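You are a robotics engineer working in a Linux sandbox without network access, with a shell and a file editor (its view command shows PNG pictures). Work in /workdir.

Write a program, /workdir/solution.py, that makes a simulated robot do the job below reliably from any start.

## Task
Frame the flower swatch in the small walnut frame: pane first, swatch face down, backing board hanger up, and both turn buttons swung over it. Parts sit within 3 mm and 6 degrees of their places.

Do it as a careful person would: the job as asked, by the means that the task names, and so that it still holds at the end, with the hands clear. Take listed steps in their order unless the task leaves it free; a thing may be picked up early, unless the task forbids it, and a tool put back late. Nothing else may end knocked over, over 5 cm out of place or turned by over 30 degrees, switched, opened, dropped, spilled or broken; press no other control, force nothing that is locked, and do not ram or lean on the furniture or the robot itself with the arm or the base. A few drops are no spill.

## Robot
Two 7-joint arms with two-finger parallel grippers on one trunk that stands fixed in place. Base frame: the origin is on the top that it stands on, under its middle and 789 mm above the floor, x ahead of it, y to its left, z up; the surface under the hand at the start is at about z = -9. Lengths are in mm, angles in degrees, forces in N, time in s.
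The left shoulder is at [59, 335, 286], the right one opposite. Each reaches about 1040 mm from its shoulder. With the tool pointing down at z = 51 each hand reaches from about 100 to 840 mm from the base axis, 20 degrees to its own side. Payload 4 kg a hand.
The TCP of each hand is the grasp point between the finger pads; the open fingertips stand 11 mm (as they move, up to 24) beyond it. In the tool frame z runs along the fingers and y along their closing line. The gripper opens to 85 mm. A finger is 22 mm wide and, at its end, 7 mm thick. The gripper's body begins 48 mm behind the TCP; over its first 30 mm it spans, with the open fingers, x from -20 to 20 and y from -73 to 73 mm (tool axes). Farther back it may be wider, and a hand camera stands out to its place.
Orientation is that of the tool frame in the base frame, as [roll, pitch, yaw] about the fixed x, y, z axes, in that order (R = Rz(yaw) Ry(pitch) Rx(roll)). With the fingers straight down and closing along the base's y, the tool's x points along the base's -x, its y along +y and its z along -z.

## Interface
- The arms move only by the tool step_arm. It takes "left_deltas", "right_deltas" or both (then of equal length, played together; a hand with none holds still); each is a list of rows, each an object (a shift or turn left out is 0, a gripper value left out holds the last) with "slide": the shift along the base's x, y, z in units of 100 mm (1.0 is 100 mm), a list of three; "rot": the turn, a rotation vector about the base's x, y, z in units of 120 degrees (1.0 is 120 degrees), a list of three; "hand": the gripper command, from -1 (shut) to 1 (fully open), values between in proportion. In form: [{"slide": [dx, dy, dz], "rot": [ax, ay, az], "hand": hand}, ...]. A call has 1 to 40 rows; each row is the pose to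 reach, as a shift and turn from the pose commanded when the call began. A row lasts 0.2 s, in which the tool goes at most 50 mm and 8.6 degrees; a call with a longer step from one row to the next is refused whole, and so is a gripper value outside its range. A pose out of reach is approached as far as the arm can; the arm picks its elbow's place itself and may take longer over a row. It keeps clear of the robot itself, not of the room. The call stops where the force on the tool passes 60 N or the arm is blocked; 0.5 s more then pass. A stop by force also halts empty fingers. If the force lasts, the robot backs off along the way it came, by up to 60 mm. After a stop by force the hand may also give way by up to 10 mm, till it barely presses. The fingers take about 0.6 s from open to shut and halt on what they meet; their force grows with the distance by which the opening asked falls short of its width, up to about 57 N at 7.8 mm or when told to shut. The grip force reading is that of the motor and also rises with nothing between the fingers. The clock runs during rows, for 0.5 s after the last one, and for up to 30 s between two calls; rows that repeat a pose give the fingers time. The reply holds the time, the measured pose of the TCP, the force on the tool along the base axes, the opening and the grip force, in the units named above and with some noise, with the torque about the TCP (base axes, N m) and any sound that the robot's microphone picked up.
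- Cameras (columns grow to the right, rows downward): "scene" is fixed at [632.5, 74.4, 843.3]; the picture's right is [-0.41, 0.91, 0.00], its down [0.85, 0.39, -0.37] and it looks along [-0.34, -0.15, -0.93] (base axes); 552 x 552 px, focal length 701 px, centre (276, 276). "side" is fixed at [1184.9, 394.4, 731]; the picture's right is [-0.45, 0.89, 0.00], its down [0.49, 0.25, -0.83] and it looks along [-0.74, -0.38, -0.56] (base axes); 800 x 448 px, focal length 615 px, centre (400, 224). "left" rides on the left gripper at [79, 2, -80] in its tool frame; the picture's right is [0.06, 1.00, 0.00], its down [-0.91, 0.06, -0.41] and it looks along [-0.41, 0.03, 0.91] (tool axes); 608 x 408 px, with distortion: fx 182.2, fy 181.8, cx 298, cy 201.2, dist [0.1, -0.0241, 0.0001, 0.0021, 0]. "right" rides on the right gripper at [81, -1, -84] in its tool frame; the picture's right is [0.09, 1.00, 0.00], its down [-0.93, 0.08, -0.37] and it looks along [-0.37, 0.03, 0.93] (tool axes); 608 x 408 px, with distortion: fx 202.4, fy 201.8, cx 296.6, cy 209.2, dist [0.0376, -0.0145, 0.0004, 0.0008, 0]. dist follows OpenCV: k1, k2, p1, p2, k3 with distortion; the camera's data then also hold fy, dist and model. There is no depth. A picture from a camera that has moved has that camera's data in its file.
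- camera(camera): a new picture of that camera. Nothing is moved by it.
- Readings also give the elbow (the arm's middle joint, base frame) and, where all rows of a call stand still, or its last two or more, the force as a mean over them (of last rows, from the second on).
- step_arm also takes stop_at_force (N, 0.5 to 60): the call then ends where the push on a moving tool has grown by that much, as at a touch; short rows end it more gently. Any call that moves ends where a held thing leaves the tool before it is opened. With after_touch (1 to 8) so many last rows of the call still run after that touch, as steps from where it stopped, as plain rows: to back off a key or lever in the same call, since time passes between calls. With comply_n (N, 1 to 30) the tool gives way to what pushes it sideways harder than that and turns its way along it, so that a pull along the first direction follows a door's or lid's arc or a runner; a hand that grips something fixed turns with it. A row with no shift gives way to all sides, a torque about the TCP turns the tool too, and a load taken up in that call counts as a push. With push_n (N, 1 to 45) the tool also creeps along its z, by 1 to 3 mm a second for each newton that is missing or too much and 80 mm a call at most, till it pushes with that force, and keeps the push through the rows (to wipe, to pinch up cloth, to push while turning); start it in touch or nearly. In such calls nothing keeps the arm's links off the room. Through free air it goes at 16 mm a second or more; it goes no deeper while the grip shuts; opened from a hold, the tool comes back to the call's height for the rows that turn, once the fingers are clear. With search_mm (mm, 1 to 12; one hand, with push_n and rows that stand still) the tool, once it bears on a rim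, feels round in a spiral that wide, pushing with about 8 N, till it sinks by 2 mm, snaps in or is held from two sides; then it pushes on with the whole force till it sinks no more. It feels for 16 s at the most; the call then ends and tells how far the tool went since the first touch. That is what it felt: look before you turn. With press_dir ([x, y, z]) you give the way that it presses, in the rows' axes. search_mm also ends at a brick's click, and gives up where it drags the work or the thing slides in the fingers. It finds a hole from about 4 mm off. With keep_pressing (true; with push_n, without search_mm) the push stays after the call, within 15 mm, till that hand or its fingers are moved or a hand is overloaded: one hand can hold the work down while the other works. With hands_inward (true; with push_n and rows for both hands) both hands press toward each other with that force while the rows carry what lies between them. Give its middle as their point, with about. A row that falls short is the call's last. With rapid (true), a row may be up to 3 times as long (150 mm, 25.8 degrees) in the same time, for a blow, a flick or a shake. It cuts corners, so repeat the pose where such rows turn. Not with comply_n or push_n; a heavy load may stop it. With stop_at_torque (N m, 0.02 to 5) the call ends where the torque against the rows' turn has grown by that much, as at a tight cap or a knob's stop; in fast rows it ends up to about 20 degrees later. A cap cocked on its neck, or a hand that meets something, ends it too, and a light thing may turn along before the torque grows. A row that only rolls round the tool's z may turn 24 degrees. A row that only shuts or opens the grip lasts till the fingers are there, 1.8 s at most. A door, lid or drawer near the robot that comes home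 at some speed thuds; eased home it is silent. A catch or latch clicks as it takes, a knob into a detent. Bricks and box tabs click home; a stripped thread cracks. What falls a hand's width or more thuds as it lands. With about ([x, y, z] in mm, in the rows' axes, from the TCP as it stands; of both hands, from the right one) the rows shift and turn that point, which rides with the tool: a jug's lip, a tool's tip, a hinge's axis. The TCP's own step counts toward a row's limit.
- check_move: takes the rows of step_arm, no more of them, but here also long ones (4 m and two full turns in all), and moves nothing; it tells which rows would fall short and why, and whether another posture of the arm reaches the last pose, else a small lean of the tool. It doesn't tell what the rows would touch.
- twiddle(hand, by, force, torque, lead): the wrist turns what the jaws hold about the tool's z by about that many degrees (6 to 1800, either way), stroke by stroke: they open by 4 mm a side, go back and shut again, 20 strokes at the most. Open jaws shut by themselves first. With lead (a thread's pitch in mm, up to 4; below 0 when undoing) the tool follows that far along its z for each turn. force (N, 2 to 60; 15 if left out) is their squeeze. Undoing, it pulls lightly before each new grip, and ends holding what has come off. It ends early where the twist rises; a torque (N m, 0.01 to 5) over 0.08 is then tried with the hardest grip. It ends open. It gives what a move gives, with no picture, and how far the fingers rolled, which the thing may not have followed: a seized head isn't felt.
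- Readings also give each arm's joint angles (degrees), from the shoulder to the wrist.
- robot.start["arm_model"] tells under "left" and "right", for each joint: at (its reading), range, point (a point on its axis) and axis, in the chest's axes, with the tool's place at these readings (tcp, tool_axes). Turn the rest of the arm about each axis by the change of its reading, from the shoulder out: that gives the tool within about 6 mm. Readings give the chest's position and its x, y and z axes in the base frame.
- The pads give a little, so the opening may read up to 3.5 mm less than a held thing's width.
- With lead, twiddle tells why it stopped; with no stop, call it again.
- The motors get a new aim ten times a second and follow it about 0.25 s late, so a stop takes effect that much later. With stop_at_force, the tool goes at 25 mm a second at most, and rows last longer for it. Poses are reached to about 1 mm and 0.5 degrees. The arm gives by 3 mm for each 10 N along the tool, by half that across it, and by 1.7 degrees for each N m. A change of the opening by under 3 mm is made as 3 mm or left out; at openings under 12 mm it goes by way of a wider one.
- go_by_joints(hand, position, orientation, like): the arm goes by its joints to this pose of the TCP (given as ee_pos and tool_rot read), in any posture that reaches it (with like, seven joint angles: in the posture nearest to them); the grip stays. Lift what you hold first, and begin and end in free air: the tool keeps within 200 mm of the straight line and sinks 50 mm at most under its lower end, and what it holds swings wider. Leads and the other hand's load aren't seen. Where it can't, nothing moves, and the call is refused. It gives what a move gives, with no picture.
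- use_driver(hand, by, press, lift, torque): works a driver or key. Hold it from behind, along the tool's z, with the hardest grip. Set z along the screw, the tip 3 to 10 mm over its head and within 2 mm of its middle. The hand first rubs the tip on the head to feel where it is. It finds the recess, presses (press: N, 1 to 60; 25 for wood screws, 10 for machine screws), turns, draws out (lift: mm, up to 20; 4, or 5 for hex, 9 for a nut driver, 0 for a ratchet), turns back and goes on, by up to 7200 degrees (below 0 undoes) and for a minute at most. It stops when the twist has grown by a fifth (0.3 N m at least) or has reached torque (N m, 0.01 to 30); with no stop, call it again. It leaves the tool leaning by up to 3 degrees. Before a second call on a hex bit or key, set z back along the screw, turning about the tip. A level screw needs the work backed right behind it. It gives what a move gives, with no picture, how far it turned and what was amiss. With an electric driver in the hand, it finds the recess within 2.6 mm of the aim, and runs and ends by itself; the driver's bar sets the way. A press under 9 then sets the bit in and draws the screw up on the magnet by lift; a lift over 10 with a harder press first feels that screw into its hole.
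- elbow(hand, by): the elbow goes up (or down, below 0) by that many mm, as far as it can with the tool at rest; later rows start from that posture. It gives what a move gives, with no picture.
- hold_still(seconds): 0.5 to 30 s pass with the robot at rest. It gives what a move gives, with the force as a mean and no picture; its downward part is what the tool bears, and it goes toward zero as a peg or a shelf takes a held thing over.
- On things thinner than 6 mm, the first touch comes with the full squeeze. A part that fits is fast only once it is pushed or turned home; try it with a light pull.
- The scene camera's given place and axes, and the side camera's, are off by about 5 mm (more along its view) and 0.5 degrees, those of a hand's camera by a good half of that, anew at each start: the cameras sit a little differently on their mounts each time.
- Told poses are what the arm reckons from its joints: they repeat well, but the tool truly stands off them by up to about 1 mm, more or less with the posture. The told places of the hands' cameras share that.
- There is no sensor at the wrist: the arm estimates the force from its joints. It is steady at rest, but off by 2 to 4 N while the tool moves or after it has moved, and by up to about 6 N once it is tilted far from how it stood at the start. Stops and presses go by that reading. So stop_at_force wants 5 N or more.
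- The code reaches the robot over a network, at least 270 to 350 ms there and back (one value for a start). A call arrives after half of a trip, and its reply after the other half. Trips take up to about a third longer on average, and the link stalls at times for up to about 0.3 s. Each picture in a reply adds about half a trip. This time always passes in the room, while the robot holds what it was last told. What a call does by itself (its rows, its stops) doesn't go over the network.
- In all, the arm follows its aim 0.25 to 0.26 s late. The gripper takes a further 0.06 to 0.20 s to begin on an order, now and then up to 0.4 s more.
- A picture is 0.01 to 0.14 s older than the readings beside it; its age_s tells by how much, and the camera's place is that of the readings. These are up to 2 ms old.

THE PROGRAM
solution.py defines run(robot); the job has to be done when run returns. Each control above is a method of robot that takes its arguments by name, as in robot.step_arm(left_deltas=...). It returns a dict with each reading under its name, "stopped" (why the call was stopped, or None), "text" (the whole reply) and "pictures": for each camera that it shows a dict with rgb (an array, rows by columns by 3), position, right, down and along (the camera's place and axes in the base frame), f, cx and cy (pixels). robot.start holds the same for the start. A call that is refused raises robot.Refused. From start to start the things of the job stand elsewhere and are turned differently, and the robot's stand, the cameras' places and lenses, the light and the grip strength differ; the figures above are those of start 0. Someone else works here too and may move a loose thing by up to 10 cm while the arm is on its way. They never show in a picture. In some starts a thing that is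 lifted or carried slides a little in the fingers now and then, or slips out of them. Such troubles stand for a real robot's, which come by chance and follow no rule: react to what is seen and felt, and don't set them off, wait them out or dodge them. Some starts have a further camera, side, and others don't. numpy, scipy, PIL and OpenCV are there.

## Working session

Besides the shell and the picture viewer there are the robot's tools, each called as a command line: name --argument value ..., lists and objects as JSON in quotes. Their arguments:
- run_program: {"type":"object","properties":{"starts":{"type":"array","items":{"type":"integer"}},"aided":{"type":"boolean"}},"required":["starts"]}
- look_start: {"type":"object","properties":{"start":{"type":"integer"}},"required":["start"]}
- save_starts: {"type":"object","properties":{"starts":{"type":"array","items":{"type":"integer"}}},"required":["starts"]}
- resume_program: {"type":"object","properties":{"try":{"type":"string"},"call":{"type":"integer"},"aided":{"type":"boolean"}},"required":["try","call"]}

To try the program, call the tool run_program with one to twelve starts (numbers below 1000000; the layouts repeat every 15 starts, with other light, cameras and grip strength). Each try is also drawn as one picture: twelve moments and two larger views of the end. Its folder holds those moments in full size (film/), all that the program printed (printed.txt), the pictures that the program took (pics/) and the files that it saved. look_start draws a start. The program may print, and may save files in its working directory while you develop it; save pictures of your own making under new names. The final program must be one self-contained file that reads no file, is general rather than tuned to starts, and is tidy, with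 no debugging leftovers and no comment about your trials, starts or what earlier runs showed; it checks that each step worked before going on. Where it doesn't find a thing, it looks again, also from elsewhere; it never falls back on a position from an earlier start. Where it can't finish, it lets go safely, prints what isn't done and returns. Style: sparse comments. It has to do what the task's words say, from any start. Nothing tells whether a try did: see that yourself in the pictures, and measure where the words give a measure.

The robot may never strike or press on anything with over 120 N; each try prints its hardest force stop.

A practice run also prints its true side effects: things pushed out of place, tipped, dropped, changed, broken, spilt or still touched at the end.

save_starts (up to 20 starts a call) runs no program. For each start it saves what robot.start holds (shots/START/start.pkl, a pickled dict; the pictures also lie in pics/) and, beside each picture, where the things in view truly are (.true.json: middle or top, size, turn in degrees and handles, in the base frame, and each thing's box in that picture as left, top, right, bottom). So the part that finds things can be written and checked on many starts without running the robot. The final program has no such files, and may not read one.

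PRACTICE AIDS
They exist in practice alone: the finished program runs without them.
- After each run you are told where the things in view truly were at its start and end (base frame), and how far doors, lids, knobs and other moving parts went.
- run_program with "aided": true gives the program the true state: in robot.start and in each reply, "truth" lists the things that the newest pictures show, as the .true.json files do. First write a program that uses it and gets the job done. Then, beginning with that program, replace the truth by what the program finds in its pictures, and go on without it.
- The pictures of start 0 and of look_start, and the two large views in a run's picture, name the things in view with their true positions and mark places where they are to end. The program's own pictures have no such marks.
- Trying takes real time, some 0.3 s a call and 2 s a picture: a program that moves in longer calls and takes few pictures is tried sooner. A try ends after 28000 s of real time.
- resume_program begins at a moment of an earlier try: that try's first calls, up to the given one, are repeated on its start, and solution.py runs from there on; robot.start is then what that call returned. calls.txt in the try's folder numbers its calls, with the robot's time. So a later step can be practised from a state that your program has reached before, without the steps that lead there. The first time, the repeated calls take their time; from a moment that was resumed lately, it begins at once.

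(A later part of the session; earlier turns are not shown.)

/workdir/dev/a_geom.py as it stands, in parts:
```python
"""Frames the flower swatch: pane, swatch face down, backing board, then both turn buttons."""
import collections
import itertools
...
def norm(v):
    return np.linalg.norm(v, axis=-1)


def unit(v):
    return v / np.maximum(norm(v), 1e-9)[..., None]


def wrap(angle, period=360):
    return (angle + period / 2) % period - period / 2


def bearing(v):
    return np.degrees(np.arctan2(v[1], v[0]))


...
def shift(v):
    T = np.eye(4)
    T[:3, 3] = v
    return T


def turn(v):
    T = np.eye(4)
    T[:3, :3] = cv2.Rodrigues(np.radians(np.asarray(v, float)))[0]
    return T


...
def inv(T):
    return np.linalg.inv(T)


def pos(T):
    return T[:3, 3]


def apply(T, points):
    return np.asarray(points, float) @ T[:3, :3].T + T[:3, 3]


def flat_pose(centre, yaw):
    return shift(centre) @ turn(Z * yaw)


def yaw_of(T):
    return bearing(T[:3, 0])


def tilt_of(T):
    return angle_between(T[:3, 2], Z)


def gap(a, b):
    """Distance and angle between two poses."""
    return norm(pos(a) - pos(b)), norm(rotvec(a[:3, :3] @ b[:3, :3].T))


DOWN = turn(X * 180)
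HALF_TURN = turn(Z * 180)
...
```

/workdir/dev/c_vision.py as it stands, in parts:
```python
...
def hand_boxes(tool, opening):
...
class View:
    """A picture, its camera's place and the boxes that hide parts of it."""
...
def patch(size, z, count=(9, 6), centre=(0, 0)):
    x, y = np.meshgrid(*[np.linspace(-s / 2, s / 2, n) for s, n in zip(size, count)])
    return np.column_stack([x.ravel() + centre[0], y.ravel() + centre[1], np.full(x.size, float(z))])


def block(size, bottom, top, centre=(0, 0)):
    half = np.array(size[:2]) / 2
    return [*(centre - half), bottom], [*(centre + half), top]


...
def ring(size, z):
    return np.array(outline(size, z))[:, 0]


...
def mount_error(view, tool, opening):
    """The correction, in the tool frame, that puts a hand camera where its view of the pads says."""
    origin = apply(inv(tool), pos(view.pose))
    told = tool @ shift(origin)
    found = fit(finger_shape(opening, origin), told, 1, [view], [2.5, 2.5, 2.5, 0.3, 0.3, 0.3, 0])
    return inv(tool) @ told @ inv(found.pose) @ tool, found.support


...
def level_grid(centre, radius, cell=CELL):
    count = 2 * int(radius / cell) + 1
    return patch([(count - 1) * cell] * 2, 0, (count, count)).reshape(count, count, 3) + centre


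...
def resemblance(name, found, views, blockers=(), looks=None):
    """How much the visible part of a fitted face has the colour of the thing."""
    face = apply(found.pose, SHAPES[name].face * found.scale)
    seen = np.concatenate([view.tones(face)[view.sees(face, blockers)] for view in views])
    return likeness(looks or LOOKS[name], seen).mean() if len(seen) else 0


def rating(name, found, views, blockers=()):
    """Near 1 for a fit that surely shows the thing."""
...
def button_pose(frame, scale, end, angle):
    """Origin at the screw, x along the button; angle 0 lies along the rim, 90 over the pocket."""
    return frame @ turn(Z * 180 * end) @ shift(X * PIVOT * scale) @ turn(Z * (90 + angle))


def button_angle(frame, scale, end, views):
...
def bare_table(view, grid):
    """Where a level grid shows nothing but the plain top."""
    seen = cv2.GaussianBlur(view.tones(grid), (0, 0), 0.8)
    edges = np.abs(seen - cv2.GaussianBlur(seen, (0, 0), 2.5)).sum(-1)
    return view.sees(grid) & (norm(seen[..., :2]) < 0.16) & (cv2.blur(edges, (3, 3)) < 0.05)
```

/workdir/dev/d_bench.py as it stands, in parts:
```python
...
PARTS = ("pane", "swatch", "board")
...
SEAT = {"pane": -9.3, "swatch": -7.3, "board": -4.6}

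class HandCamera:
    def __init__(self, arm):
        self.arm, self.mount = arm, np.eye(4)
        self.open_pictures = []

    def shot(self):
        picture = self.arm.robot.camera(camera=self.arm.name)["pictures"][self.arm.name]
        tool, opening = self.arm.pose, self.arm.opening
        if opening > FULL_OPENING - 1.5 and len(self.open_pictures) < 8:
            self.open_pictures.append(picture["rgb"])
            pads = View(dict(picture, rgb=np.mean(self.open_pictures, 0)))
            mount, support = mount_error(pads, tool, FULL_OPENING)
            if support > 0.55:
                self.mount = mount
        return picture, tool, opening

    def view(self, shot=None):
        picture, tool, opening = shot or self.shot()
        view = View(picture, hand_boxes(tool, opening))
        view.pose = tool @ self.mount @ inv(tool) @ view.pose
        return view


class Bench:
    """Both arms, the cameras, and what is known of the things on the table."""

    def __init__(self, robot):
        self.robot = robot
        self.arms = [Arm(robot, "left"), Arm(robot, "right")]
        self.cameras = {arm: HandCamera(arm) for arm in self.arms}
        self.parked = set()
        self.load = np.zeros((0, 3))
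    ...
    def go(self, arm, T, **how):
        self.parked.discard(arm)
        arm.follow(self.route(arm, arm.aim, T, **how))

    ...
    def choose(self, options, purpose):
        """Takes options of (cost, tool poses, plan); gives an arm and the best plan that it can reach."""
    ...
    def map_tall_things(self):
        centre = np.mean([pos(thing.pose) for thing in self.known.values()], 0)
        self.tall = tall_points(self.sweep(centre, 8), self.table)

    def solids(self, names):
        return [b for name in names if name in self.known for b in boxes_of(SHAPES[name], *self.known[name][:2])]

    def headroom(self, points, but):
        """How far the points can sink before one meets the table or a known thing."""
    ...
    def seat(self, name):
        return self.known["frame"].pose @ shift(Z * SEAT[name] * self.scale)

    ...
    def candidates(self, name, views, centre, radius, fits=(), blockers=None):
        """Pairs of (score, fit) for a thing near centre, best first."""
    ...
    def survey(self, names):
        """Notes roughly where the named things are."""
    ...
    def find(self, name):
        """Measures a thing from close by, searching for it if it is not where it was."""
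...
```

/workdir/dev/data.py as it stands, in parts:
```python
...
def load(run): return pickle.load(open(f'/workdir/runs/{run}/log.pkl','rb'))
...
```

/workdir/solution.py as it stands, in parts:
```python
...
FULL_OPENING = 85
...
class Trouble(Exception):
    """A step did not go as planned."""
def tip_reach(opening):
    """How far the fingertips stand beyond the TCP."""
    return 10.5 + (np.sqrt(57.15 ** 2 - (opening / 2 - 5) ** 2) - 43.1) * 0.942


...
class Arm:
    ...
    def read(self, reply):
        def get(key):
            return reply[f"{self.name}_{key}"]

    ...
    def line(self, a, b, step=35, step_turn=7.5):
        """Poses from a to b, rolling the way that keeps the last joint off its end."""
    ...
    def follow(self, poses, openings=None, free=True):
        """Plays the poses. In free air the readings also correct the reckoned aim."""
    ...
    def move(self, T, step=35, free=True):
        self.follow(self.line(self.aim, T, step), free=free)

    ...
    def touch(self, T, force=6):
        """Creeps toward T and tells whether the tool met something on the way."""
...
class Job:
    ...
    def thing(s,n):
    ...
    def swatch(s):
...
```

View /tmp/m.png

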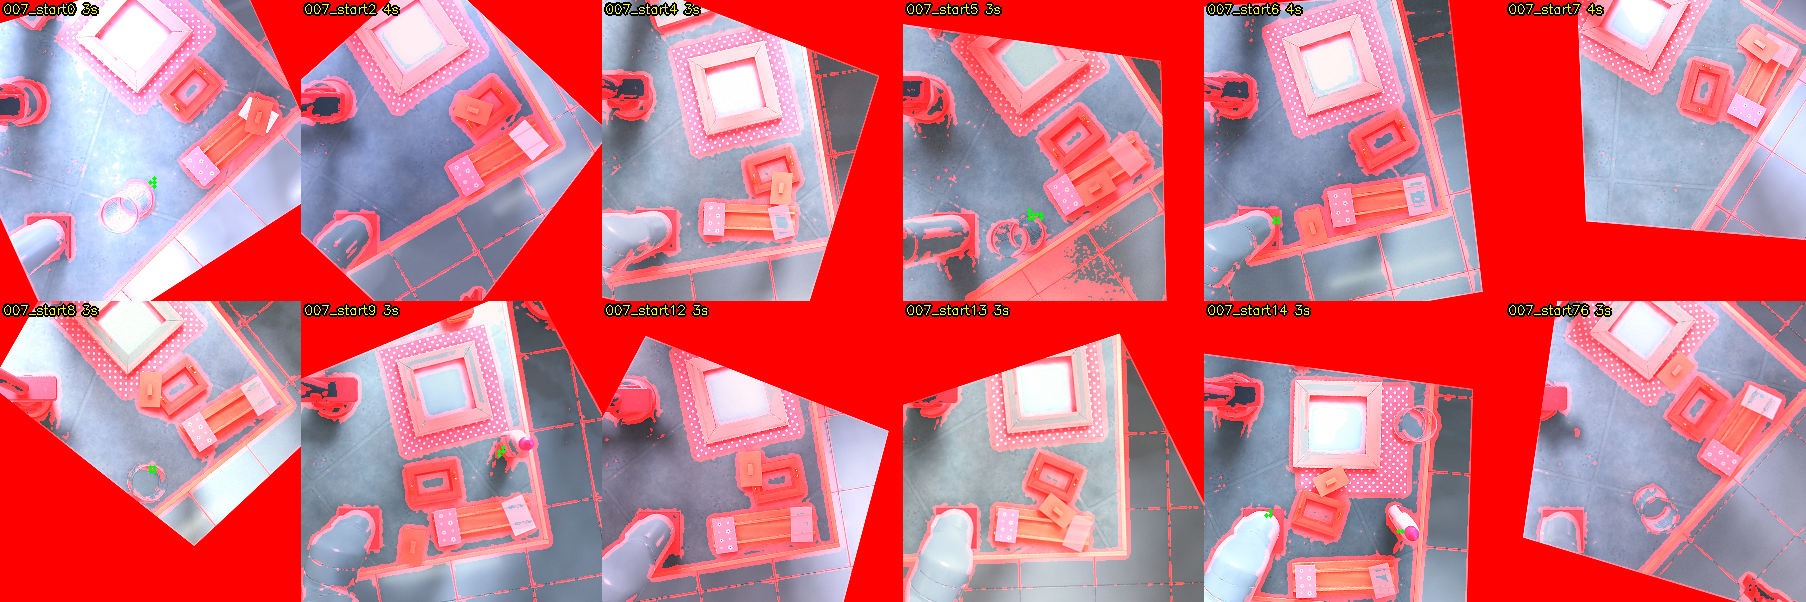

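```bash
cd /workdir/dev; python - <<'E'
s=open('d_bench.py').read()
a=s.index('class HandCamera'); b=s.index('class Bench')
s=s[:a]+'''class HandCamera:
    def __init__(self, arm):
        self.arm, self.mounts = arm, []

    def shot(self):
        picture = self.arm.robot.camera(camera=self.arm.name)["pictures"][self.arm.name]
        if self.arm.opening > FULL_OPENING - 1.5:
            mount, support = mount_error(View(picture), self.arm.pose, FULL_OPENING)
            if support > 0.75:
                self.mounts.append(mount)
        return picture, self.arm.pose, self.arm.opening

    def view(self, shot=None):
        picture, tool, opening = shot or self.shot()
        view = View(picture, hand_boxes(tool, opening))
        view.pose = tool @ np.mean(self.mounts or [np.eye(4)], 0) @ inv(tool) @ view.pose
        return view


'''+s[b:]
open('d_bench.py','w').write(s)
E
cat > e_job.py <<'E'


# ---------------------------------------------------------------- the job

# pose is the tool's in the part's frame; a grip on_floor is found by touching what the part lies on.
Grip = collections.namedtuple("Grip", "cost pose width play squeeze on_floor")
Scoop = collections.namedtuple("Scoop", "edge ahead slope depth side offset stand")
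TRIES = 12
PINCH_DEPTH = 20


def sine(angle):
    return np.sin(np.radians(angle))


def cosine(angle):
    return np.cos(np.radians(angle))


def tips_at(point, heading, lean, opening):
    """The tool leaning about its closing line, its tips over point and their lowest corner level with it."""
    return (flat_pose(point + Z * 11 * abs(sine(lean)), heading) @ DOWN @ turn(Y * lean)
            @ shift(-Z * tip_reach(opening)))


def scoop_pose(scoop, tip, opening):
    """The tool sloping down toward a sheet, with the end of its lower pad at tip."""
    along = scoop.ahead * cosine(scoop.slope) - Z * sine(scoop.slope)
    up = scoop.ahead * sine(scoop.slope) + Z * cosine(scoop.slope)
    T = shift(tip + up * opening / 2 - along * tip_reach(opening))
    T[:3, :3] = np.column_stack([np.cross(up * scoop.side, along), up * scoop.side, along])
    return T


class Job(Bench):
    def __init__(self, robot):
        super().__init__(robot)
        self.working = self.hold = None
        self.board_moved = False
        self.sheet_squeeze = 0.3

    @property
    def width(self):
        return SHEET[1] * self.scale

    # Taking and setting down

    def approach(self, arm, name, T, opening):
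        """Hovers at T and measures the thing once more; gives the change of its pose."""
        self.working, self.pair, before = arm, None, self.known[name]
        arm.grip(opening)
        self.go(arm, T)
        views = [self.cameras[arm].view()]
        found = fit(SHAPES[name], before.pose, self.scale, views, [1.5, 1.5, 0.6, 0.3, 0.3, 1, 0])
        if found.support < 0.6 * before.support or resemblance(name, found, views) < 0.15:
            raise Trouble(f"the {name} is no longer where it was")
        self.known[name] = before._replace(pose=found.pose)
        return found.pose @ inv(before.pose)

    def lower(self, arm, T):
        if arm.touch(T, force=12):
            raise Trouble("the fingers met something on the way down")

    def hanger_grips(self):
        grips = []
        for k, lean in itertools.product(range(4), (0, -15, 15, -30, 30)):
            width = HANGER[1 - k % 2] * self.scale
            grips.append(Grip(abs(lean) / 8 + k % 2 * 2, tips_at(Z * 5.5, 90 * k, lean, width), width, 18, 8, False))
        return grips

    def edge_grips(self, name):
        """Grips across a flat part's width, as deep as the things under and beside it allow."""
        part, width, grips = self.known[name].pose, self.width, []
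        squeeze = self.sheet_squeeze if name == "swatch" else 6
        tips = np.vstack([patch((22, 11), tip_reach(width), (7, 3), (0, side * (width / 2 + 7.2))) for side in (-1, 1)])
        for lean in (0, -12, 12, -25, 25):
            choices = []
            for offset in range(-20, 21, 2):
                pose = tips_at(X * offset, 0, lean, width)
                room = self.headroom(apply(part @ pose, tips), name)
                depth = min(room - 1.5, 6.5)
                if depth > 1:
                    cost = abs(lean) / 10 + abs(offset) / 6 + (6.5 - depth) * 0.8
                    choices.append(Grip(cost, shift(-Z * depth) @ pose, width, 9, squeeze, False))
                elif room > -2.5 and abs(lean) > 20:
                    cost = 9 + abs(offset - 10 * np.sign(lean)) / 4
                    choices.append(Grip(cost, pose, width, 7, min(squeeze, 4), True))
            for grip in sorted(choices, key=lambda choice: choice.cost)[:1]:
                grips += [grip, grip._replace(pose=grip.pose @ HALF_TURN)]
        return grips

    def take(self, name, grips, places):
        """Lifts a part so that it can go to one of the (cost, pose) places; gives the arm, grip and place."""
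        part = self.known[name].pose
        arm, (grip, place) = self.choose(
            [(grip.cost + cost, [part @ grip.pose, place @ way @ grip.pose], (grip, place @ way))
             for grip in grips for cost, place in places for way in (np.eye(4), HALF_TURN)], f"take the {name}")
        up = part[:3, 2]
        T = self.approach(arm, name, shift(up * 25) @ part @ grip.pose, grip.width + grip.play) @ part @ grip.pose
        arm.move(shift(up * (6 if grip.on_floor else 12)) @ T, 10)
        if grip.on_floor:
            arm.touch(shift(-up * 7) @ T)
            T = shift(up * (0.3 + (tip_reach(grip.width) - tip_reach(arm.opening)) * -grip.pose[2, 2])) @ arm.aim
            arm.move(T, free=False)
        else:
            self.lower(arm, T)
        shut = grip.width - grip.squeeze
        arm.grip(max(grip.width + 2, shut + 3.2))
        arm.grip(shut, shut)
        if not grip.width - 2.5 < arm.opening < grip.width + 1.8:
            raise Trouble(f"the fingers did not close on the {name}")
        self.hold = T, arm.opening
        self.load = apply(inv(grip.pose), patch(SHEET * self.scale, 0, (2, 2)))
        arm.move(shift(Z * 12) @ T, 6)
        return arm, grip, place

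    def release(self, arm, opening):
        arm.grip(opening)
        self.hold, self.load = None, self.load[:0]
        arm.move(shift(Z * 30) @ arm.aim, 15)
        self.working = None

    def set_down(self, name, grips, places):
        arm, grip, place = self.take(name, grips, places)
        self.go(arm, shift(Z * 22) @ place @ grip.pose, step=25)
        held = inv(self.in_hand(arm, name, grip.pose, self.cameras[arm].view())) @ arm.pose
        arm.touch(shift(Z * (1 if name == "swatch" else -3)) @ place @ held)
        self.release(arm, grip.width + grip.play)
        self.known[name] = self.known[name]._replace(pose=place)

    def in_hand(self, arm, name, held, view):
        found = fit(SHAPES[name], arm.pose @ inv(held), self.scale, [view], [2.5, 2.5, 2.5, 3, 3, 2, 0])
        if found.support < 0.65:
            raise Trouble(f"the {name} does not sit in the hand as it was taken")
        return found.pose

    def frame_moved(self, view, blockers):
        """Measures the frame past the thing in the hand, and tells whether it has been moved."""
        before = self.known["frame"].pose
        found = fit(SHAPES["frame"], before, self.scale, [view], [1.5, 1.5, 0.6, 0, 0, 1, 0], blockers)
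        ranked = [(1.5 * rating("frame", found, [view], blockers), found)]
        ranked += [pair for pair in self.candidates("frame", [view], pos(before), 140, blockers=blockers)
                   if gap(pair[1].pose, before)[0] > 4]
        score, found = max(ranked, key=lambda pair: pair[0])
        if score < 0.2:
            raise Trouble("the frame is no longer in sight")
        if gap(found.pose, before)[1] > 90:
            found = found._replace(pose=found.pose @ HALF_TURN)
        self.known["frame"] = found
        return gap(found.pose, before)[0] > 4

    def drop_in(self, name, grips):
        """Brings a part level over the pocket, lines it up by sight, and lets it in."""
        arm, grip, place = self.take(name, grips, [(0, self.seat(name))])
        way, held, low = inv(self.seat(name)) @ place, grip.pose, False
        self.go(arm, shift(Z * 32) @ place @ held, step=25)
        for _ in range(7):
            view = self.cameras[arm].view()
            part = self.in_hand(arm, name, held, view)
            held = inv(part) @ arm.pose
            moved = self.frame_moved(view, [box(part, *block(SHEET * self.scale + 3, 0, 3))])
            fingers = apply(held, patch((22, grip.width), tip_reach(grip.width), (2, 2)))[:, 2].min()
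            target = shift(Z * (22 if moved else max(2, 1.3 - fingers))) @ self.known["frame"].pose @ way
            misfit = norm((apply(target, ring(SHEET, 0)) - apply(part, ring(SHEET, 0)))[:, :2]).max()
            if low and misfit < 0.7:
                break
            arm.move(target @ held @ inv(arm.pose) @ arm.aim, 8, free=False)
            low = not moved
        if misfit > 2.5 or not low:
            raise Trouble(f"the {name} could not be lined up with the pocket")
        if name == "board":
            arm.touch(shift(-Z * 12) @ arm.aim)
        self.release(arm, grip.width + grip.play)
        self.known[name] = self.known[name]._replace(pose=self.seat(name))

    def nudge(self, name):
        """Pushes the side of a part that lies on the rim toward the pocket."""
        frame = self.known["frame"].pose
        part = inv(frame) @ self.known[name].pose
        part = part @ HALF_TURN if part[0, 0] < 0 else part
        pushes = []
        for k, out in enumerate(SIDES):
            half = SHEET[k % 2] * self.scale / 2
            # A button takes up one half of each short side.
            for offset in (-28, 0, 28) if k % 2 else (-15,):
                edge = apply(part, out * half + np.cross(Z, out) * offset)
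                pushes.append((edge @ out - half + min(edge[2], 0) / 2 - abs(offset) / 30, k, offset, edge @ out, half))
        _, k, offset, start, end = max(pushes)
        out = apply(turn(Z * 90 * k), X) @ frame[:3, :3].T
        start = max(start, end + 1.5) + 3
        poses = [frame @ turn(Z * 90 * k) @ tips_at([start + 11, offset, 0], heading, 0, 0) for heading in (0, 180)]
        arm, T = self.choose([(0, [T], T) for T in poses], f"nudge the {name}")
        self.working, self.pair = arm, None
        arm.grip(0)
        self.go(arm, shift(Z * 15) @ T)
        if not arm.touch(shift(-Z * 5) @ T) or gap(arm.aim, T)[0] > 4:
            raise Trouble("the frame's rim was not where it was seen")
        T = shift(Z * 0.6) @ arm.aim
        arm.move(T, free=False)
        arm.move(shift(out * (end + 0.2 - start)) @ T, 2, free=False)
        arm.move(shift(out * 4) @ arm.aim)
        self.release(arm, 0)

    # Turning the swatch over

    def on_ribs(self, near):
        """The place for a sheet across the middle stretch of the ribs that is nearest to a point."""
        rest = self.known["rest"].pose
        return rest @ shift(X * np.clip(apply(inv(rest), near)[0], -45, 45)) @ turn(Z * 90)

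    def scoops(self):
        """Ways to slide one finger under a long edge of the swatch."""
        sheet, options = self.known["swatch"].pose, []
        for sign in (-1, 1):
            ahead = unit(sheet[:3, 1] * [sign, sign, 0])
            edges = [apply(sheet, [x, -sign * self.width / 2, 0]) for x in np.arange(-21, 22, 1.5)]
            under = patch((22, 26), 0, (3, 8)) @ turn(Z * bearing(ahead))[:3, :3].T
            rooms = [self.headroom(edge + under, "swatch") for edge in edges]
            best = np.argmax(np.minimum(rooms, 10) - np.abs(np.linspace(-1, 1, len(rooms))))
            if rooms[best] < 8 or abs(sheet[2, 0]) > 0.25:
                continue
            for slope, side in itertools.product(SLOPES, (-1, 1)):
                depth = min(7.5, rooms[best] + 0.5 - 7 * cosine(slope))
                scoop = Scoop(edges[best], ahead, slope, depth, side, 0, None)
                T = scoop_pose(scoop, scoop.edge, 14)
                offset, stand = (pos(sheet) - scoop.edge) @ T[:3, 0], self.on_ribs(scoop.edge)
                stand = (stand if stand[:3, 0] @ T[:3, 0] > 0 else stand @ HALF_TURN) @ tips_at(-X * offset, 0, 0, 3)
                options.append(((slope - SLOPES[0]) / 3 + abs(offset) / 8, [T, shift(Z * 35) @ stand],
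                                scoop._replace(offset=offset, stand=stand)))
        return options

    def scoop_up(self, arm, scoop):
        """Pinches the swatch by its faces and stands it on the ribs to grip it deeper."""
        width, thick = self.width, THICKNESS["swatch"]
        opening = max(14, (scoop.depth + 5.5) / cosine(scoop.slope))

        def tip(forward, up):
            return scoop.edge + scoop.ahead * forward + Z * up

        change = self.approach(arm, "swatch", scoop_pose(scoop, tip(-4, 16), opening), opening)
        scoop = scoop._replace(edge=apply(change, scoop.edge))
        run = cosine(scoop.slope) / sine(scoop.slope)
        way = [scoop_pose(scoop, tip(*step), opening)
               for step in ((-3.5, -2.5), (2.5 * run + 1, -2.5), (scoop.depth * run + 2.5, -scoop.depth))]
        arm.move(way[0], 6)
        arm.follow(arm.line(way[0], way[1], 2.5) + arm.line(way[1], way[2], 2), free=False)
        # The near edge swings up about the far one while the fingers shut.
        angles, openings = [0, 4, 10, *np.arange(18, scoop.slope, 7)], [opening, opening * 0.62]
        openings += [0] * (len(angles) - 2)
        arm.follow([scoop_pose(scoop, tip(scoop.depth * run + 2.5 + width * (1 - cosine(angle)),
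                                          width * sine(angle) - scoop.depth), max(jaws, thick))
                    for angle, jaws in zip(angles, openings)], openings)
        self.pinched(arm, width - 7, scoop.offset)
        self.hold = arm.aim, arm.opening
        self.go(arm, shift(Z * (width - 5)) @ scoop.stand, step=12, heights=[20])
        arm.grip(13)
        arm.move(shift(Z * (width - PINCH_DEPTH)) @ scoop.stand, 5)
        arm.grip(0, 0)
        self.pinched(arm, width - PINCH_DEPTH, scoop.offset)

    def pinched(self, arm, free_length, offset):
        if not 1.2 < arm.opening < 5:
            raise Trouble("the swatch is not between the fingers")
        self.load = patch((SHEET[0], 0), tip_reach(3) + free_length, (2, 1), (offset, 0))

    def lay_in(self, arm, way, offset, flowers):
        """Stands the swatch against one long wall of the pocket and lets it down on its face along a finger."""
        wall, width = POCKET[1] * self.scale / 2, self.width

        def base(across, height, tilt):
            return self.known["frame"].pose @ way @ shift([0, flowers * across, height]) @ turn(X * flowers * tilt)

        def foot_at(across, height, tilt=0, skew=0):
            return base(across, height, tilt) @ turn(Z * skew) @ tips_at([-offset, 0, width - PINCH_DEPTH], 0, 0, 3)

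        def pad_at(across, height=1.5, tilt=0):
            return base(across, height, tilt) @ tips_at([-offset, flowers * 25, 0], 0, 0, 50)

        for _ in range(3):
            self.go(arm, foot_at(0, 20, skew=20), step=25)
            sheet = box(arm.pose, [offset - width, -3, 0], [offset + width, 3, self.load[0, 2] + 3])
            if not self.frame_moved(self.cameras[arm].view(), [sheet]):
                break
        self.pinched(arm, width - PINCH_DEPTH, offset)
        # Askew, the lower edge has room to spare on its way into the pocket.
        arm.move(foot_at(0, -3.5, skew=20), 6)
        arm.move(foot_at(wall - 1.5, -4.5, tilt=14), 4, free=False)
        arm.grip(14)
        self.hold = None
        self.known["swatch"] = self.known["swatch"]._replace(pose=self.seat("swatch"))
        arm.move(arm.aim @ shift(Z * 12), 5)
        arm.grip(26, 38, 50)
        stops = [arm.aim, pad_at(-0.5 * wall, 3, 5), pad_at(-wall - 3), pad_at(1.3 - wall), pad_at(-wall - 3)]
        arm.follow([T for a, b in zip(stops, stops[1:]) for T in arm.line(a, b, 3) + [b]])
        self.release(arm, 50)

    def fetch_swatch(self):
        face, back = (resemblance("swatch", self.known["swatch"], self.pair, looks=[look]) for look in LOOKS["swatch"])
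        if face > back and "rest" not in self.known:
            self.find("rest")
        options = [(cost, poses + [self.seat("swatch") @ way @ tips_at(Z * 25, 10, 0, 3)], (scoop, way))
                   for cost, poses, scoop in (self.scoops() if "rest" in self.known else [])
                   for way in (np.eye(4), HALF_TURN)]
        if options:
            arm, (scoop, way) = self.choose(options, "get under the swatch")
            self.scoop_up(arm, scoop)
            self.lay_in(arm, way, scoop.offset, scoop.side if face > back else -scoop.side)
            return
        # With no room under it, the swatch is lifted by its edges, barely touching them.
        grips = self.edge_grips("swatch")
        self.sheet_squeeze = min(self.sheet_squeeze + 0.3, 1.2)
        if face > back:
            self.set_down("swatch", grips, [(0, self.on_ribs(pos(self.known["rest"].pose)))])
        else:
            self.drop_in("swatch", grips)

    # The steps; each acts once, or tells that it is done

    def refresh_rest(self):
        if "rest" in self.known:
            before = self.known["rest"]
            blockers = self.solids(PARTS)
            still = fit(SHAPES["rest"], shift(Z * (self.table + REST[2] - pos(before.pose)[2])) @ before.pose,
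                        before.scale, self.pair, [4, 4, 0, 0, 0, 3, 4], blockers)
            if rating("rest", still, self.pair, blockers) > 0.4:
                self.known["rest"] = still
                return
        self.known.pop("rest", None)
        for score, found in self.candidates("rest", self.pair, self.focus, 200)[:1]:
            if score > 0.5:
                self.known["rest"] = found

    def free_places(self):
        """Places for the board on the bare top, within the span of what is known to stand on it."""
        board, feet = self.known["board"].pose, [arm.shoulder[:2] for arm in self.arms] + [np.zeros(2)]
        hull = ConvexHull(feet + [pos(thing.pose)[:2] for thing in self.known.values()]).equations
        grid = level_grid([*pos(self.known["frame"].pose)[:2], self.table], 400)
        free = ndimage.binary_closing(bare_table(self.scene, grid), np.ones((2, 2)))
        free &= (cKDTree(feet).query(grid[..., :2])[0] > 80) & (cKDTree(self.tall[:, :2]).query(grid[..., :2])[0] > 40)
        for to_box, low, high in self.solids(set(self.known) - {"board"}):
            local = apply(to_box, grid)[..., :2]
            free &= np.any((local < low[:2] - 12) | (local > high[:2] + 12), -1)
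        room = ndimage.distance_transform_edt(free) * CELL
        costs = np.maximum(66 - room, 0) / 2 + norm(grid - pos(board)) / 100
        costs[(grid[..., :2] @ hull[:, :2].T + hull[:, 2]).max(-1) > -10] = np.inf
        places = []
        for _ in range(4):
            best = np.unravel_index(costs.argmin(), costs.shape)
            places += [(costs[best], flat_pose(grid[best], yaw_of(board) + yaw)) for yaw in (-45, 0, 45)]
            costs[norm(grid - grid[best]) < 50] = np.inf
        return places

    def get_bearings(self):
        self.survey(["board", "swatch", "pane", "frame", "rest"])
        self.map_tall_things()
        self.find("frame")
        return True

    def board_in_the_way(self, name):
        if name not in self.known and not self.board_moved:
            return True
        if "board" not in self.known:
            return False
        board = apply(self.known["board"].pose, patch(SHEET * self.scale, 0, (12, 8)))
        return any(np.all((apply(to_box, board)[:, :2] > low[:2] - 8) & (apply(to_box, board)[:, :2] < high[:2] + 8), 1).any()
                   for to_box, low, high in self.solids({"frame", "rest", name}))

    def insert(self, name):
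        if name != "board" and self.board_in_the_way(name):
            self.find("board")
            self.set_down("board", self.hanger_grips(), self.free_places())
            self.board_moved = True
            self.survey(["board", *PARTS[PARTS.index(name):2], "frame", "rest"])
            return False
        self.find("frame")
        part = inv(self.seat(name)) @ self.find(name)
        off, skew = norm(pos(part)[:2]), abs(wrap(yaw_of(part), 180))
        if off < 3 and skew < 5 and tilt_of(part) < (2.2 if name == "board" else 3) and pos(part)[2] < 2:
            return True
        if off < 14 and skew < 20 and pos(part)[2] < 4 - SEAT[name] and name != "board":
            self.nudge(name)
        elif name == "board":
            self.drop_in(name, self.hanger_grips())
        else:
            self.refresh_rest()
            if name == "pane":
                self.drop_in(name, self.edge_grips(name))
            else:
                self.fetch_swatch()
        return False

    def swing_button(self, end):
        angle = button_angle(self.find("frame"), self.scale, end, self.pair)
        if abs(angle - 90) < 12:
            return True

        def fin_pose(angle, heading, lean, height=4.5):
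            return (button_pose(self.known["frame"].pose, self.scale, end, angle)
                    @ tips_at([14 * self.scale, 0, height], heading, lean, 3))

        arm, how = self.choose([(abs(how[1]) / 5, [fin_pose(a, *how) for a in np.linspace(angle, 90, 3)], how)
                                for how in itertools.product((0, 180), (0, -15, 15))], "swing a button")
        self.approach(arm, "frame", fin_pose(angle, *how, 26), 14)
        arm.move(fin_pose(angle, *how, 16), 8)
        self.lower(arm, fin_pose(angle, *how))
        arm.grip(0, 0)
        if not 1.2 < arm.opening < 5.5:
            raise Trouble("the fingers did not close on the button")
        # Bearing down a little keeps the frame from turning along.
        arm.move(fin_pose(angle, *how, 3), free=False)
        arm.follow([fin_pose(a, *how, 3) for a in np.linspace(angle, 90, int(abs(90 - angle) / 6) + 2)], free=False)
        self.release(arm, 14)
        return False

    def back_off(self):
        """Takes what is still held back to where it was lifted, lets go and rises."""
        arm, self.pair = self.working, None
        if arm is None:
            return
        with contextlib.suppress(Trouble):
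            if self.hold and abs(arm.opening - self.hold[1]) < 1.2:
                self.go(arm, shift(Z * 22) @ self.hold[0], step=25)
                arm.touch(shift(Z) @ self.hold[0])
        for _ in range(2):
            with contextlib.suppress(Trouble):
                return self.release(arm, arm.opening + 12)

    def achieve(self, step, *details):
        for _ in range(TRIES):
            try:
                if step(*details):
                    return True
            except Trouble as trouble:
                print(f"Trying again: {trouble}")
                self.back_off()
        return False

    def run(self):
        steps = [("finding the frame", self.get_bearings)]
        steps += [(f"seating the {name}", self.insert, name) for name in PARTS]
        steps += [(f"swinging button {end + 1}", self.swing_button, end) for end in (0, 1)]
        for k, (_, *step) in enumerate(steps):
            if not self.achieve(*step):
                print("Not done: " + ", ".join(what for what, *_ in steps[k:]))
                return
        print("The swatch is framed.")


SLOPES = (35, 44, 53)


def run(robot):
    Job(robot).run()
E
sed -i 's/^import collections$/import collections\nimport contextlib/' a_geom.py
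cat > y_spy.py <<'E'

import pickle,time,builtins,traceback
NAMES=dict(frame='small walnut frame',pane='acrylic pane',swatch='flower swatch',board='backing board',rest='ribbed rest')
np.set_printoptions(precision=1,suppress=True,linewidth=200)
class Spy:
    def __init__(s,r):
        s.r=r; s.start=r.start; s.Refused=r.Refused; s.T={}; s.log=[]; s.f=open('trace.txt','w'); s.last={}; s.upd(r.start); s.stack=['']; s.job=None
    def upd(s,rep):
        for t in rep.get('truth') or []:
            o=s.T.get(t['name']); s.T[t['name']]=t
            if o and any(o.get(k)!=t.get(k) for k in('centre','yaw','foot_top_z')) and 'button' not in t['name']: s.say('      ~',t['name'].split()[-1],t['centre'],t.get('yaw'),t.get('tilt'),t.get('foot_top_z'))
        s.last.update({k:v for k,v in rep.items() if k not in('pictures','truth')})
    def say(s,*a): builtins.print(*a,file=s.f,flush=True)
    def __getattr__(s,n):
        def call(**kw):
            try: rep=getattr(s.r,n)(**kw)
            except s.Refused as e: s.say('  ',n,'REFUSED',e); raise
            h='left' if 'left_deltas' in kw else 'right'; tag='/'.join(s.stack[-2:])
            extra=[l[:200] for l in rep['text'].split('\n') if not l.startswith(('left_','right_','time_s','chest','stops so')) and 'joints allow' not in l]
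            if n=='step_arm': s.say('  ',s.stack[-1],h[0],len(kw[h+'_deltas']),'t',rep['time_s'],rep[h+'_ee_pos'],'F',rep[h+'_force'],'o',rep[h+'_opening'],rep[h+'_grasp_force'],np.round(rep[h+'_joint angles']).astype(int),*extra)
            elif n!='camera': s.say('  ',n,h[0],len(kw.get(h+'_deltas',[])),*extra)
            s.upd(rep)
            if n=='camera': s.say('   pic',len(s.log),kw['camera'],tag); s.log.append(dict(tag=tag,cam=kw['camera'],pic=rep['pictures'][kw['camera']],last=dict(s.last),truth=dict(s.T),known={k:tuple(v) for k,v in s.job.known.items()},scale=s.job.scale,table=s.job.table,tall=s.job.tall))
            return rep
        return call
def err(n,P,H=None):
    t=SPY.T.get(NAMES[n])
    if not t: return pos(P)
    s=(SPY.T[NAMES['frame']]['size'][0]+SPY.T[NAMES['frame']]['size'][1])/221.8; h={'frame':-13.7,'pane':2,'swatch':2.7,'board':14.1,'rest':-t['size'][2]/s}[n]*s
    e=apply(P,Z*h/2)-[*t['centre'][:2],(t['centre'][2]+sum(t['foot_top_z']))/3]
    if H is not None: e=apply(turn(-Z*yaw_of(H)),e)
    return f"err{e} yaw{wrap(yaw_of(P)-t['yaw'],180):.1f} tilt{tilt_of(P):.1f}/{t['tilt']}"
def spy(name,after=None):
    f=getattr(Job,name)
    def g(self,*a,**k):
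        SPY.stack.append(name+''.join(':'+x for x in a if isinstance(x,str) and x in NAMES))
        try: r=f(self,*a,**k)
        finally: tag=SPY.stack.pop()
        if after:
            try: SPY.say('#',len(SPY.log)-1,tag,*after(self,r,*a))
            except Exception as e: SPY.say('# spy',repr(e))
        return r
    setattr(Job,name,g)
def _find(j,r,n):
    o=[f'sup{j.known[n].support:.2f} s{j.known[n].scale:.3f}',err(n,r)]
    if n in PARTS and gap(r,j.seat(n))[0]<40: p=inv(j.seat(n))@r; o+=['REL',pos(p),f'{wrap(yaw_of(p),180):.1f} {tilt_of(p):.1f}']
    return o
def _pinched(j,r,arm,*a):
    t=SPY.T.get(NAMES['swatch'])
    return [arm.opening,t and apply(inv(arm.pose),t['centre'])-Z*(tip_reach(3)+j.width/2)]
spy('find',_find); spy('survey',lambda j,r,n:[list(j.known)]); spy('map_tall_things',lambda j,r:[len(j.tall)])
spy('approach',lambda j,r,arm,n,*a:[arm.name,err(n,j.known[n].pose,arm.pose)]); spy('in_hand',lambda j,r,arm,n,*a:[err(n,r,arm.pose)])
spy('frame_moved',lambda j,r,*a:[r,f"sup{j.known['frame'].support:.2f}",err('frame',j.known['frame'].pose,j.working.pose)])
spy('take',lambda j,r,*a:[f'cost{r[1].cost:.1f} lean{180-tilt_of(r[1].pose):.0f} floor{r[1].on_floor} w{r[1].width:.1f} o{j.hold[1]} sq{r[1].squeeze:.1f}',apply(r[1].pose,Z*tip_reach(r[1].width))])
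spy('refresh_rest',lambda j,r:[f"sup{j.known['rest'].support:.2f}",err('rest',j.known['rest'].pose,j.known['rest'].pose)])
spy('scoop_up',lambda j,r,arm,s:[s.slope,s.side,round(s.depth,1),round(s.offset,1)]); spy('pinched',_pinched)
for n in('nudge','lay_in','drop_in','set_down','back_off'): spy(n,lambda *a:[])
spy('swing_button',lambda j,r,e:[r,[t['now'] for t in SPY.T.values() if 'button' in t['name']]])
def print(*a): builtins.print(*[str(x)[:110] for x in a]); SPY.say('# !!!!',len(SPY.log)-1,*a)
def run(robot):
    global SPY
    SPY=Spy(robot); j=SPY.job=Job(SPY)
    try: variant(j); j.run()
    except Exception: builtins.print(traceback.format_exc()[-700:])
    finally: pickle.dump(SPY.log,open('log.pkl','wb')); SPY.say('# end',SPY.last['time_s'])
def variant(j): pass
E
cat > mk.sh <<'E'
cd /workdir/dev; cat [a-h]_*.py "$@" > ../solution.py; python -m pyflakes ../solution.py 2>/dev/null | head; python -c "import ast;ast.parse(open('/workdir/solution.py').read())"; wc -l ../solution.py
E
sh mk.sh y_spy.py
```

```text
1316 ../solution.py
```

run_program --starts '[6,3]' --aided true

```text
start 6: the program ran to its end; ended at 451 s after 580 calls; force stops 0; side effects: none; picture: runs/009_start6/film.png
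truly, at the start (base frame, mm): small walnut frame middle [373.0, -105.0, 5.0], turned 29.0 degrees; acrylic pane middle [457.0, -243.0, 17.0], turned 102.0 degrees; flower swatch middle [272.0, -273.0, 17.0], turned 100.0 degrees; backing board middle [200.0, -326.0, 6.0], turned 106.0 degrees; right turn button middle [416.0, -67.0, 18.0], turned to 0.0 degrees (shut 90.0, open 0.0); left turn button middle [329.0, -142.0, 18.0], turned to 0.0 degrees (shut 90.0, open 0.0); ribbed rest middle [362.0, -257.0, 7.0], turned 10.0 degrees; small canvas middle [245.0, 78.0, 7.0], turned 19.0 degrees; teal dotted cotton middle [246.0, 79.0, -1.0], its own corners [[159.0, -95.0, -1.0], [415.0, -10.0, -1.0], [331.0, 248.0, -1.0], [75.0, 163.0, -1.0]], 100% lying open
truly, at the end (base frame, mm): small walnut frame middle [373.0, -105.0, 5.0], turned 29.0 degrees; acrylic pane middle [457.0, -243.0, 17.0], turned 102.0 degrees; flower swatch middle [272.0, -273.0, 17.0], turned 100.0 degrees; backing board middle [200.0, -326.0, 6.0], turned 106.0 degrees; ribbed rest middle [362.0, -257.0, 7.0], turned 10.0 degrees
truly, parts that move: right turn button turns from 90 (shut) to 0 (open) degrees: 0 at the start, 0 to 0 on the way, 0 at the end; left turn button turns from 90 (shut) to 0 (open) degrees: 0 at the start, 0 to 0 on the way, 0 at the end
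Trying again: neither hand can take the board
Trying again: neither hand can take the board
Trying again: neither hand can take the board
Trying again: neither hand can take the board
Trying again: neither hand can take the board
Trying again: neither hand can take the board
Trying again: neither hand can take the board
Trying again: neither hand can take the board
Trying again: neither hand can take the board
Trying again: neither hand can take the board
Trying again: neither hand can take the board
Trying again: neither hand can take the board
Not done: seating the pane, seating the swatch, seating the board, swinging button 1, swinging button 2

start 3: the program ran to its end; ended at 386 s after 195 calls; force stops 0; side effects: none; picture: runs/009_start3/film.png
truly, at the start (base frame, mm): small walnut frame middle [286.0, -50.0, 5.0], turned 63.0 degrees; acrylic pane middle [530.0, -29.0, 14.0], turned 127.0 degrees; flower swatch middle [377.0, -141.0, 15.0], turned 127.0 degrees; backing board middle [492.0, 18.0, 16.0], turned 37.0 degrees; ribbed rest middle [452.0, -84.0, 6.0], turned 37.0 degrees; pen pot middle [230.0, -286.0, 47.0], turned -75.0 degrees; left turn button middle [271.0, -103.0, 17.0], turned to 0.0 degrees (shut 90.0, open 0.0); right turn button middle [301.0, 4.0, 17.0], turned to 0.0 degrees (shut 90.0, open 0.0); small canvas middle [215.0, 177.0, 6.0], turned 46.0 degrees; teal dotted cotton middle [215.0, 178.0, -2.0], its own corners [[218.0, -16.0, -2.0], [406.0, 178.0, -2.0], [212.0, 368.0, -2.0], [24.0, 174.0, -1.0]], 100% lying open
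truly, at the end (base frame, mm): small walnut frame middle [288.0, -52.0, 5.0], turned 64.0 degrees; acrylic pane middle [288.0, -51.0, 3.0], turned -115.0 degrees; flower swatch middle [287.0, -51.0, 6.0], turned 64.0 degrees; backing board middle [287.0, -51.0, 14.0], turned 65.0 degrees; left turn button middle [269.0, -92.0, 17.0], turned to 89.5 degrees (shut 90.0, open 0.0); right turn button middle [306.0, -13.0, 17.0], turned to 89.4 degrees (shut 90.0, open 0.0); pen pot middle [230.0, -286.0, 47.0], turned -75.0 degrees; ribbed rest middle [453.0, -83.0, 6.0], turned 37.0 degrees; small canvas middle [215.0, 177.0, 6.0], turned 46.0 degrees; teal dotted cotton middle [215.0, 178.0, -2.0], its own corners [[218.0, -16.0, -2.0], [406.0, 178.0, -2.0], [212.0, 368.0, -2.0], [24.0, 174.0, -1.0]], 100% lying open
truly, parts that move: left turn button turns from 90 (shut) to 0 (open) degrees: 0 at the start, 0 to 89.5 on the way, 89.5 at the end; right turn button turns from 90 (shut) to 0 (open) degrees: 0 at the start, 0 to 89.6 on the way, 89.4 at the end
The swatch is framed.
```

```bash
cd /workdir; wc -l dev/[a-e]_*; grep '^#' runs/009_start3/trace.txt; grep -A60 'approach:swatch r' runs/009_start3/trace.txt | cut -c1-125 | grep -v '^#' | head -52; grep '^#' runs/009_start6/trace.txt | head -5; grep check_move runs/009_start6/trace.txt | sed -n 4,12p | cut -c1-300
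```

```text
   98 dev/a_geom.py
  129 dev/b_arm.py
  356 dev/c_vision.py
  214 dev/d_bench.py
  453 dev/e_job.py
 1250 total
# 0 survey ['board', 'swatch', 'pane', 'frame', 'rest']
# 8 map_tall_things 0
# 10 find:frame sup0.85 s1.003 err[0.9 0.8 0.4] yaw-0.2 tilt0.0/0
# 12 find:board sup0.98 s1.007 err[-0.2 -0.   0.5] yaw0.3 tilt24.5/24
# 13 approach:board left err[0.2 0.6 0.6] yaw0.4 tilt24.5/24
# 13 take:board cost0.0 lean0 floorFalse w12.0 o11.8 sq8.0 [0.  0.  5.5]
# 14 in_hand:board err[ 1.  -0.4  1.3] yaw0.2 tilt1.4/1
# 14 set_down:board
# 15 survey ['board', 'pane', 'swatch', 'frame', 'rest']
# 17 find:frame sup0.80 s1.004 err[-0.1  0.3 -0.2] yaw-0.0 tilt0.0/0
# 19 find:pane sup0.80 s1.005 err[-0.  -0.6  0.5] yaw0.5 tilt0.7/0
# 19 refresh_rest sup0.93 err[-6.9  0.   0.8] yaw0.3 tilt0.0/0
# 20 approach:pane right err[ 0.6 -0.9  0.6] yaw0.4 tilt0.6/0
# 20 take:pane cost0.0 lean0 floorFalse w54.6 o54.8 sq6.0 [ 0.   0.  -6.5]
# 21 in_hand:pane err[-0.2  0.4  1.1] yaw-0.4 tilt2.2/1
# 21 frame_moved False sup0.80 err[ 2.2  0.5 -0.3] yaw-0.1 tilt0.0/0
# 22 in_hand:pane err[-0.6  0.3  0.1] yaw0.3 tilt1.5/1
# 22 frame_moved False sup0.72 err[ 1.9  0.3 -0.3] yaw-0.1 tilt0.0/0
# 23 in_hand:pane err[0.2 0.8 0.4] yaw-0.1 tilt0.1/1
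# 23 frame_moved False sup0.73 err[ 2.4  0.5 -0.3] yaw-0.1 tilt0.0/0
# 24 in_hand:pane err[0.1 0.1 0.3] yaw-0.5 tilt0.6/1
# 24 frame_moved False sup0.71 err[ 2.4  0.4 -0.3] yaw-0.1 tilt0.0/0
# 24 drop_in:pane
# 26 find:frame sup0.81 s1.005 err[ 0.   0.3 -0.4] yaw-0.0 tilt0.0/0
# 26 find:pane sup0.96 s1.004 err[ 0.5 -0.3  0.4] yaw0.0 tilt5.7/6 REL [ 2.  -0.6  5.3] 0.1 5.7
# 26 nudge:pane
# 28 find:frame sup0.77 s1.005 err[-0.3  0.4 -0.3] yaw-0.1 tilt0.0/0
# 28 find:pane sup0.88 s1.004 err[-1.   0.6  1.4] yaw-0.4 tilt0.4/0 REL [ 0.3 -0.2  1.2] 0.7 0.4
# 28 find:frame sup0.76 s1.005 err[-0.3  0.4 -0.3] yaw-0.0 tilt0.0/0
# 30 find:swatch sup0.97 s1.012 err[-1.1 -0.2  0.4] yaw0.4 tilt0.8/0
# 30 refresh_rest sup0.81 err[-7.1  0.7  0.7] yaw0.5 tilt0.0/0
# 31 approach:swatch left err[-0.6 -2.4  0.4] yaw-0.3 tilt0.9/0
# 31 pinched 3.3 [ 0.4  0.8 -5.8]
# 31 pinched 3.0 [  0.8   0.7 -20.2]
# 31 scoop_up 35 1 5.3 0.0
# 32 frame_moved False sup0.86 err[-0.1 -0.2 -0.6] yaw-0.3 tilt0.0/0
# 32 pinched 3.0 [  0.5  -0.2 -19.7]
# 32 lay_in
# 34 find:frame sup0.82 s1.001 err[ 0.1 -1.1  0.8] yaw-0.3 tilt0.0/0
# 34 find:swatch sup0.87 s1.001 err[ 0.1 -1.1  1.7] yaw-0.3 tilt1.0/180 REL [-0.1 -0.1  0.7] 0.0 1.0
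# 34 find:frame sup0.82 s1.001 err[ 0.1 -1.1  0.8] yaw-0.3 tilt0.0/0
# 36 find:board sup0.98 s1.006 err[-1.  -0.3  1.2] yaw0.1 tilt1.4/0
# 37 approach:board left err[ 2.4 -1.2  1.2] yaw0.1 tilt1.4/0
# 37 take:board cost0.0 lean0 floorFalse w12.0 o11.8 sq8.0 [0.  0.  5.5]
# 38 in_hand:board err[ 2.4 -0.5  1.6] yaw0.5 tilt1.5/1
# 38 frame_moved False sup0.84 err[1.  0.1 0. ] yaw-0.3 tilt0.0/0
# 39 in_hand:board err[1.  0.  0.5] yaw-0.4 tilt1.1/1
# 39 frame_moved False sup0.90 err[ 0.6 -0.1 -0.3] yaw-0.3 tilt0.0/0
# 40 in_hand:board err[ 0.9 -0.8  0.5] yaw-0.1 tilt0.2/1
# 40 frame_moved False sup0.91 err[ 0.7 -0.1 -0.2] yaw-0.3 tilt0.0/0
# 40 drop_in:board
# 42 find:frame sup0.70 s1.005 err[ 0.  -0.9  0. ] yaw-0.2 tilt0.0/0
# 42 find:board sup0.95 s1.004 err[-0.7 -0.6  0.9] yaw-0.1 tilt1.3/0 REL [ 0.4 -0.3  0.5] 0.1 1.3
# 42 find:frame sup0.70 s1.005 err[ 0.  -0.9  0. ] yaw-0.2 tilt0.0/0
# 43 approach:frame left err[0.1 0.1 0.3] yaw-0.2 tilt0.3/0
# 43 swing_button False [0.0, 89.4]
# 45 find:frame sup0.75 s1.006 err[0.5 0.4 0.1] yaw-0.6 tilt0.0/0
# 45 swing_button True [0.0, 89.4]
# 45 find:frame sup0.75 s1.006 err[0.5 0.4 0.2] yaw-0.6 tilt0.0/0
# 46 approach:frame left err[0.3 0.2 0.1] yaw-0.5 tilt0.1/0
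# 46 swing_button False [89.5, 89.4]
# 48 find:frame sup0.75 s1.003 err[0.3 0.3 0.4] yaw0.4 tilt0.0/0
# 48 swing_button True [89.5, 89.4]
# !!!! 48 The swatch is framed.
# end 384.8
# 0 survey ['board', 'swatch', 'pane', 'frame', 'rest']
# 8 map_tall_things 50
# 10 find:frame sup0.82 s1.042 err[-0.3  0.5 -0.3] yaw0.5 tilt0.0/0
# 12 find:board sup0.98 s1.042 err[-0.6 -0.2  0.3] yaw0.3 tilt0.6/0
# !!!! 12 Trying again: neither hand can take the board
   check_move r 11 every row is in reach
   check_move l 16 left hand would fall short: row 4, 5, 6, 7, 8, 9, 10, 11, 12, 13, 14, 15, 16 (row 4: the arm would meet the robot's body; short by 89.0 mm and 8.0 degrees; another posture of the arm reaches the last 
   check_move l 17 left hand would fall short: row 4, 5, 6, 7, 8, 9, 10, 11, 12, 13, 14, 15, 16, 17 (row 4: the arm would meet the robot's body; short by 89.0 mm and 8.0 degrees; another posture of the arm reaches the l
   check_move l 14 left hand would fall short: row 4, 5, 6, 7, 8, 9, 10, 11, 12, 13, 14 (row 4: the arm would meet the robot's body; short by 89.0 mm and 8.0 degrees; another posture of the arm reaches the last pose)
   check_move l 14 left hand would fall short: row 4, 5, 6, 7, 8, 9, 10, 11, 12, 13, 14 (row 4: the arm would meet the robot's body; short by 89.0 mm and 8.0 degrees; another posture of the arm reaches the last pose)
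   check_move l 14 left hand would fall short: row 4, 5, 6, 7, 8, 9, 10, 11, 12, 13, 14 (row 4: the arm would meet the robot's body; short by 89.0 mm and 8.0 degrees; another posture of the arm reaches the last pose)
   check_move l 17 left hand would fall short: row 4, 5, 6, 7, 8, 9, 10, 11, 12, 13, 14, 15, 16, 17 (row 4: the arm would meet the robot's body; short by 89.0 mm and 8.0 degrees; another posture of the arm reaches the l
   check_move l 20 left hand would fall short: row 4, 5, 6, 7, 8, 9, 10, 11, 12, 13, 14, 15, 16, 17, 18, 19, 20 (row 4: the arm would meet the robot's body; short by 89.0 mm and 8.0 degrees; another posture of the arm r
   check_move l 17 left hand would fall short: row 4, 5, 6, 7, 8, 9, 10, 11, 12, 13, 14, 15, 16, 17 (row 4: the arm would meet the robot's body; short by 89.0 mm and 8.0 degrees; another posture of the arm reaches the l
```

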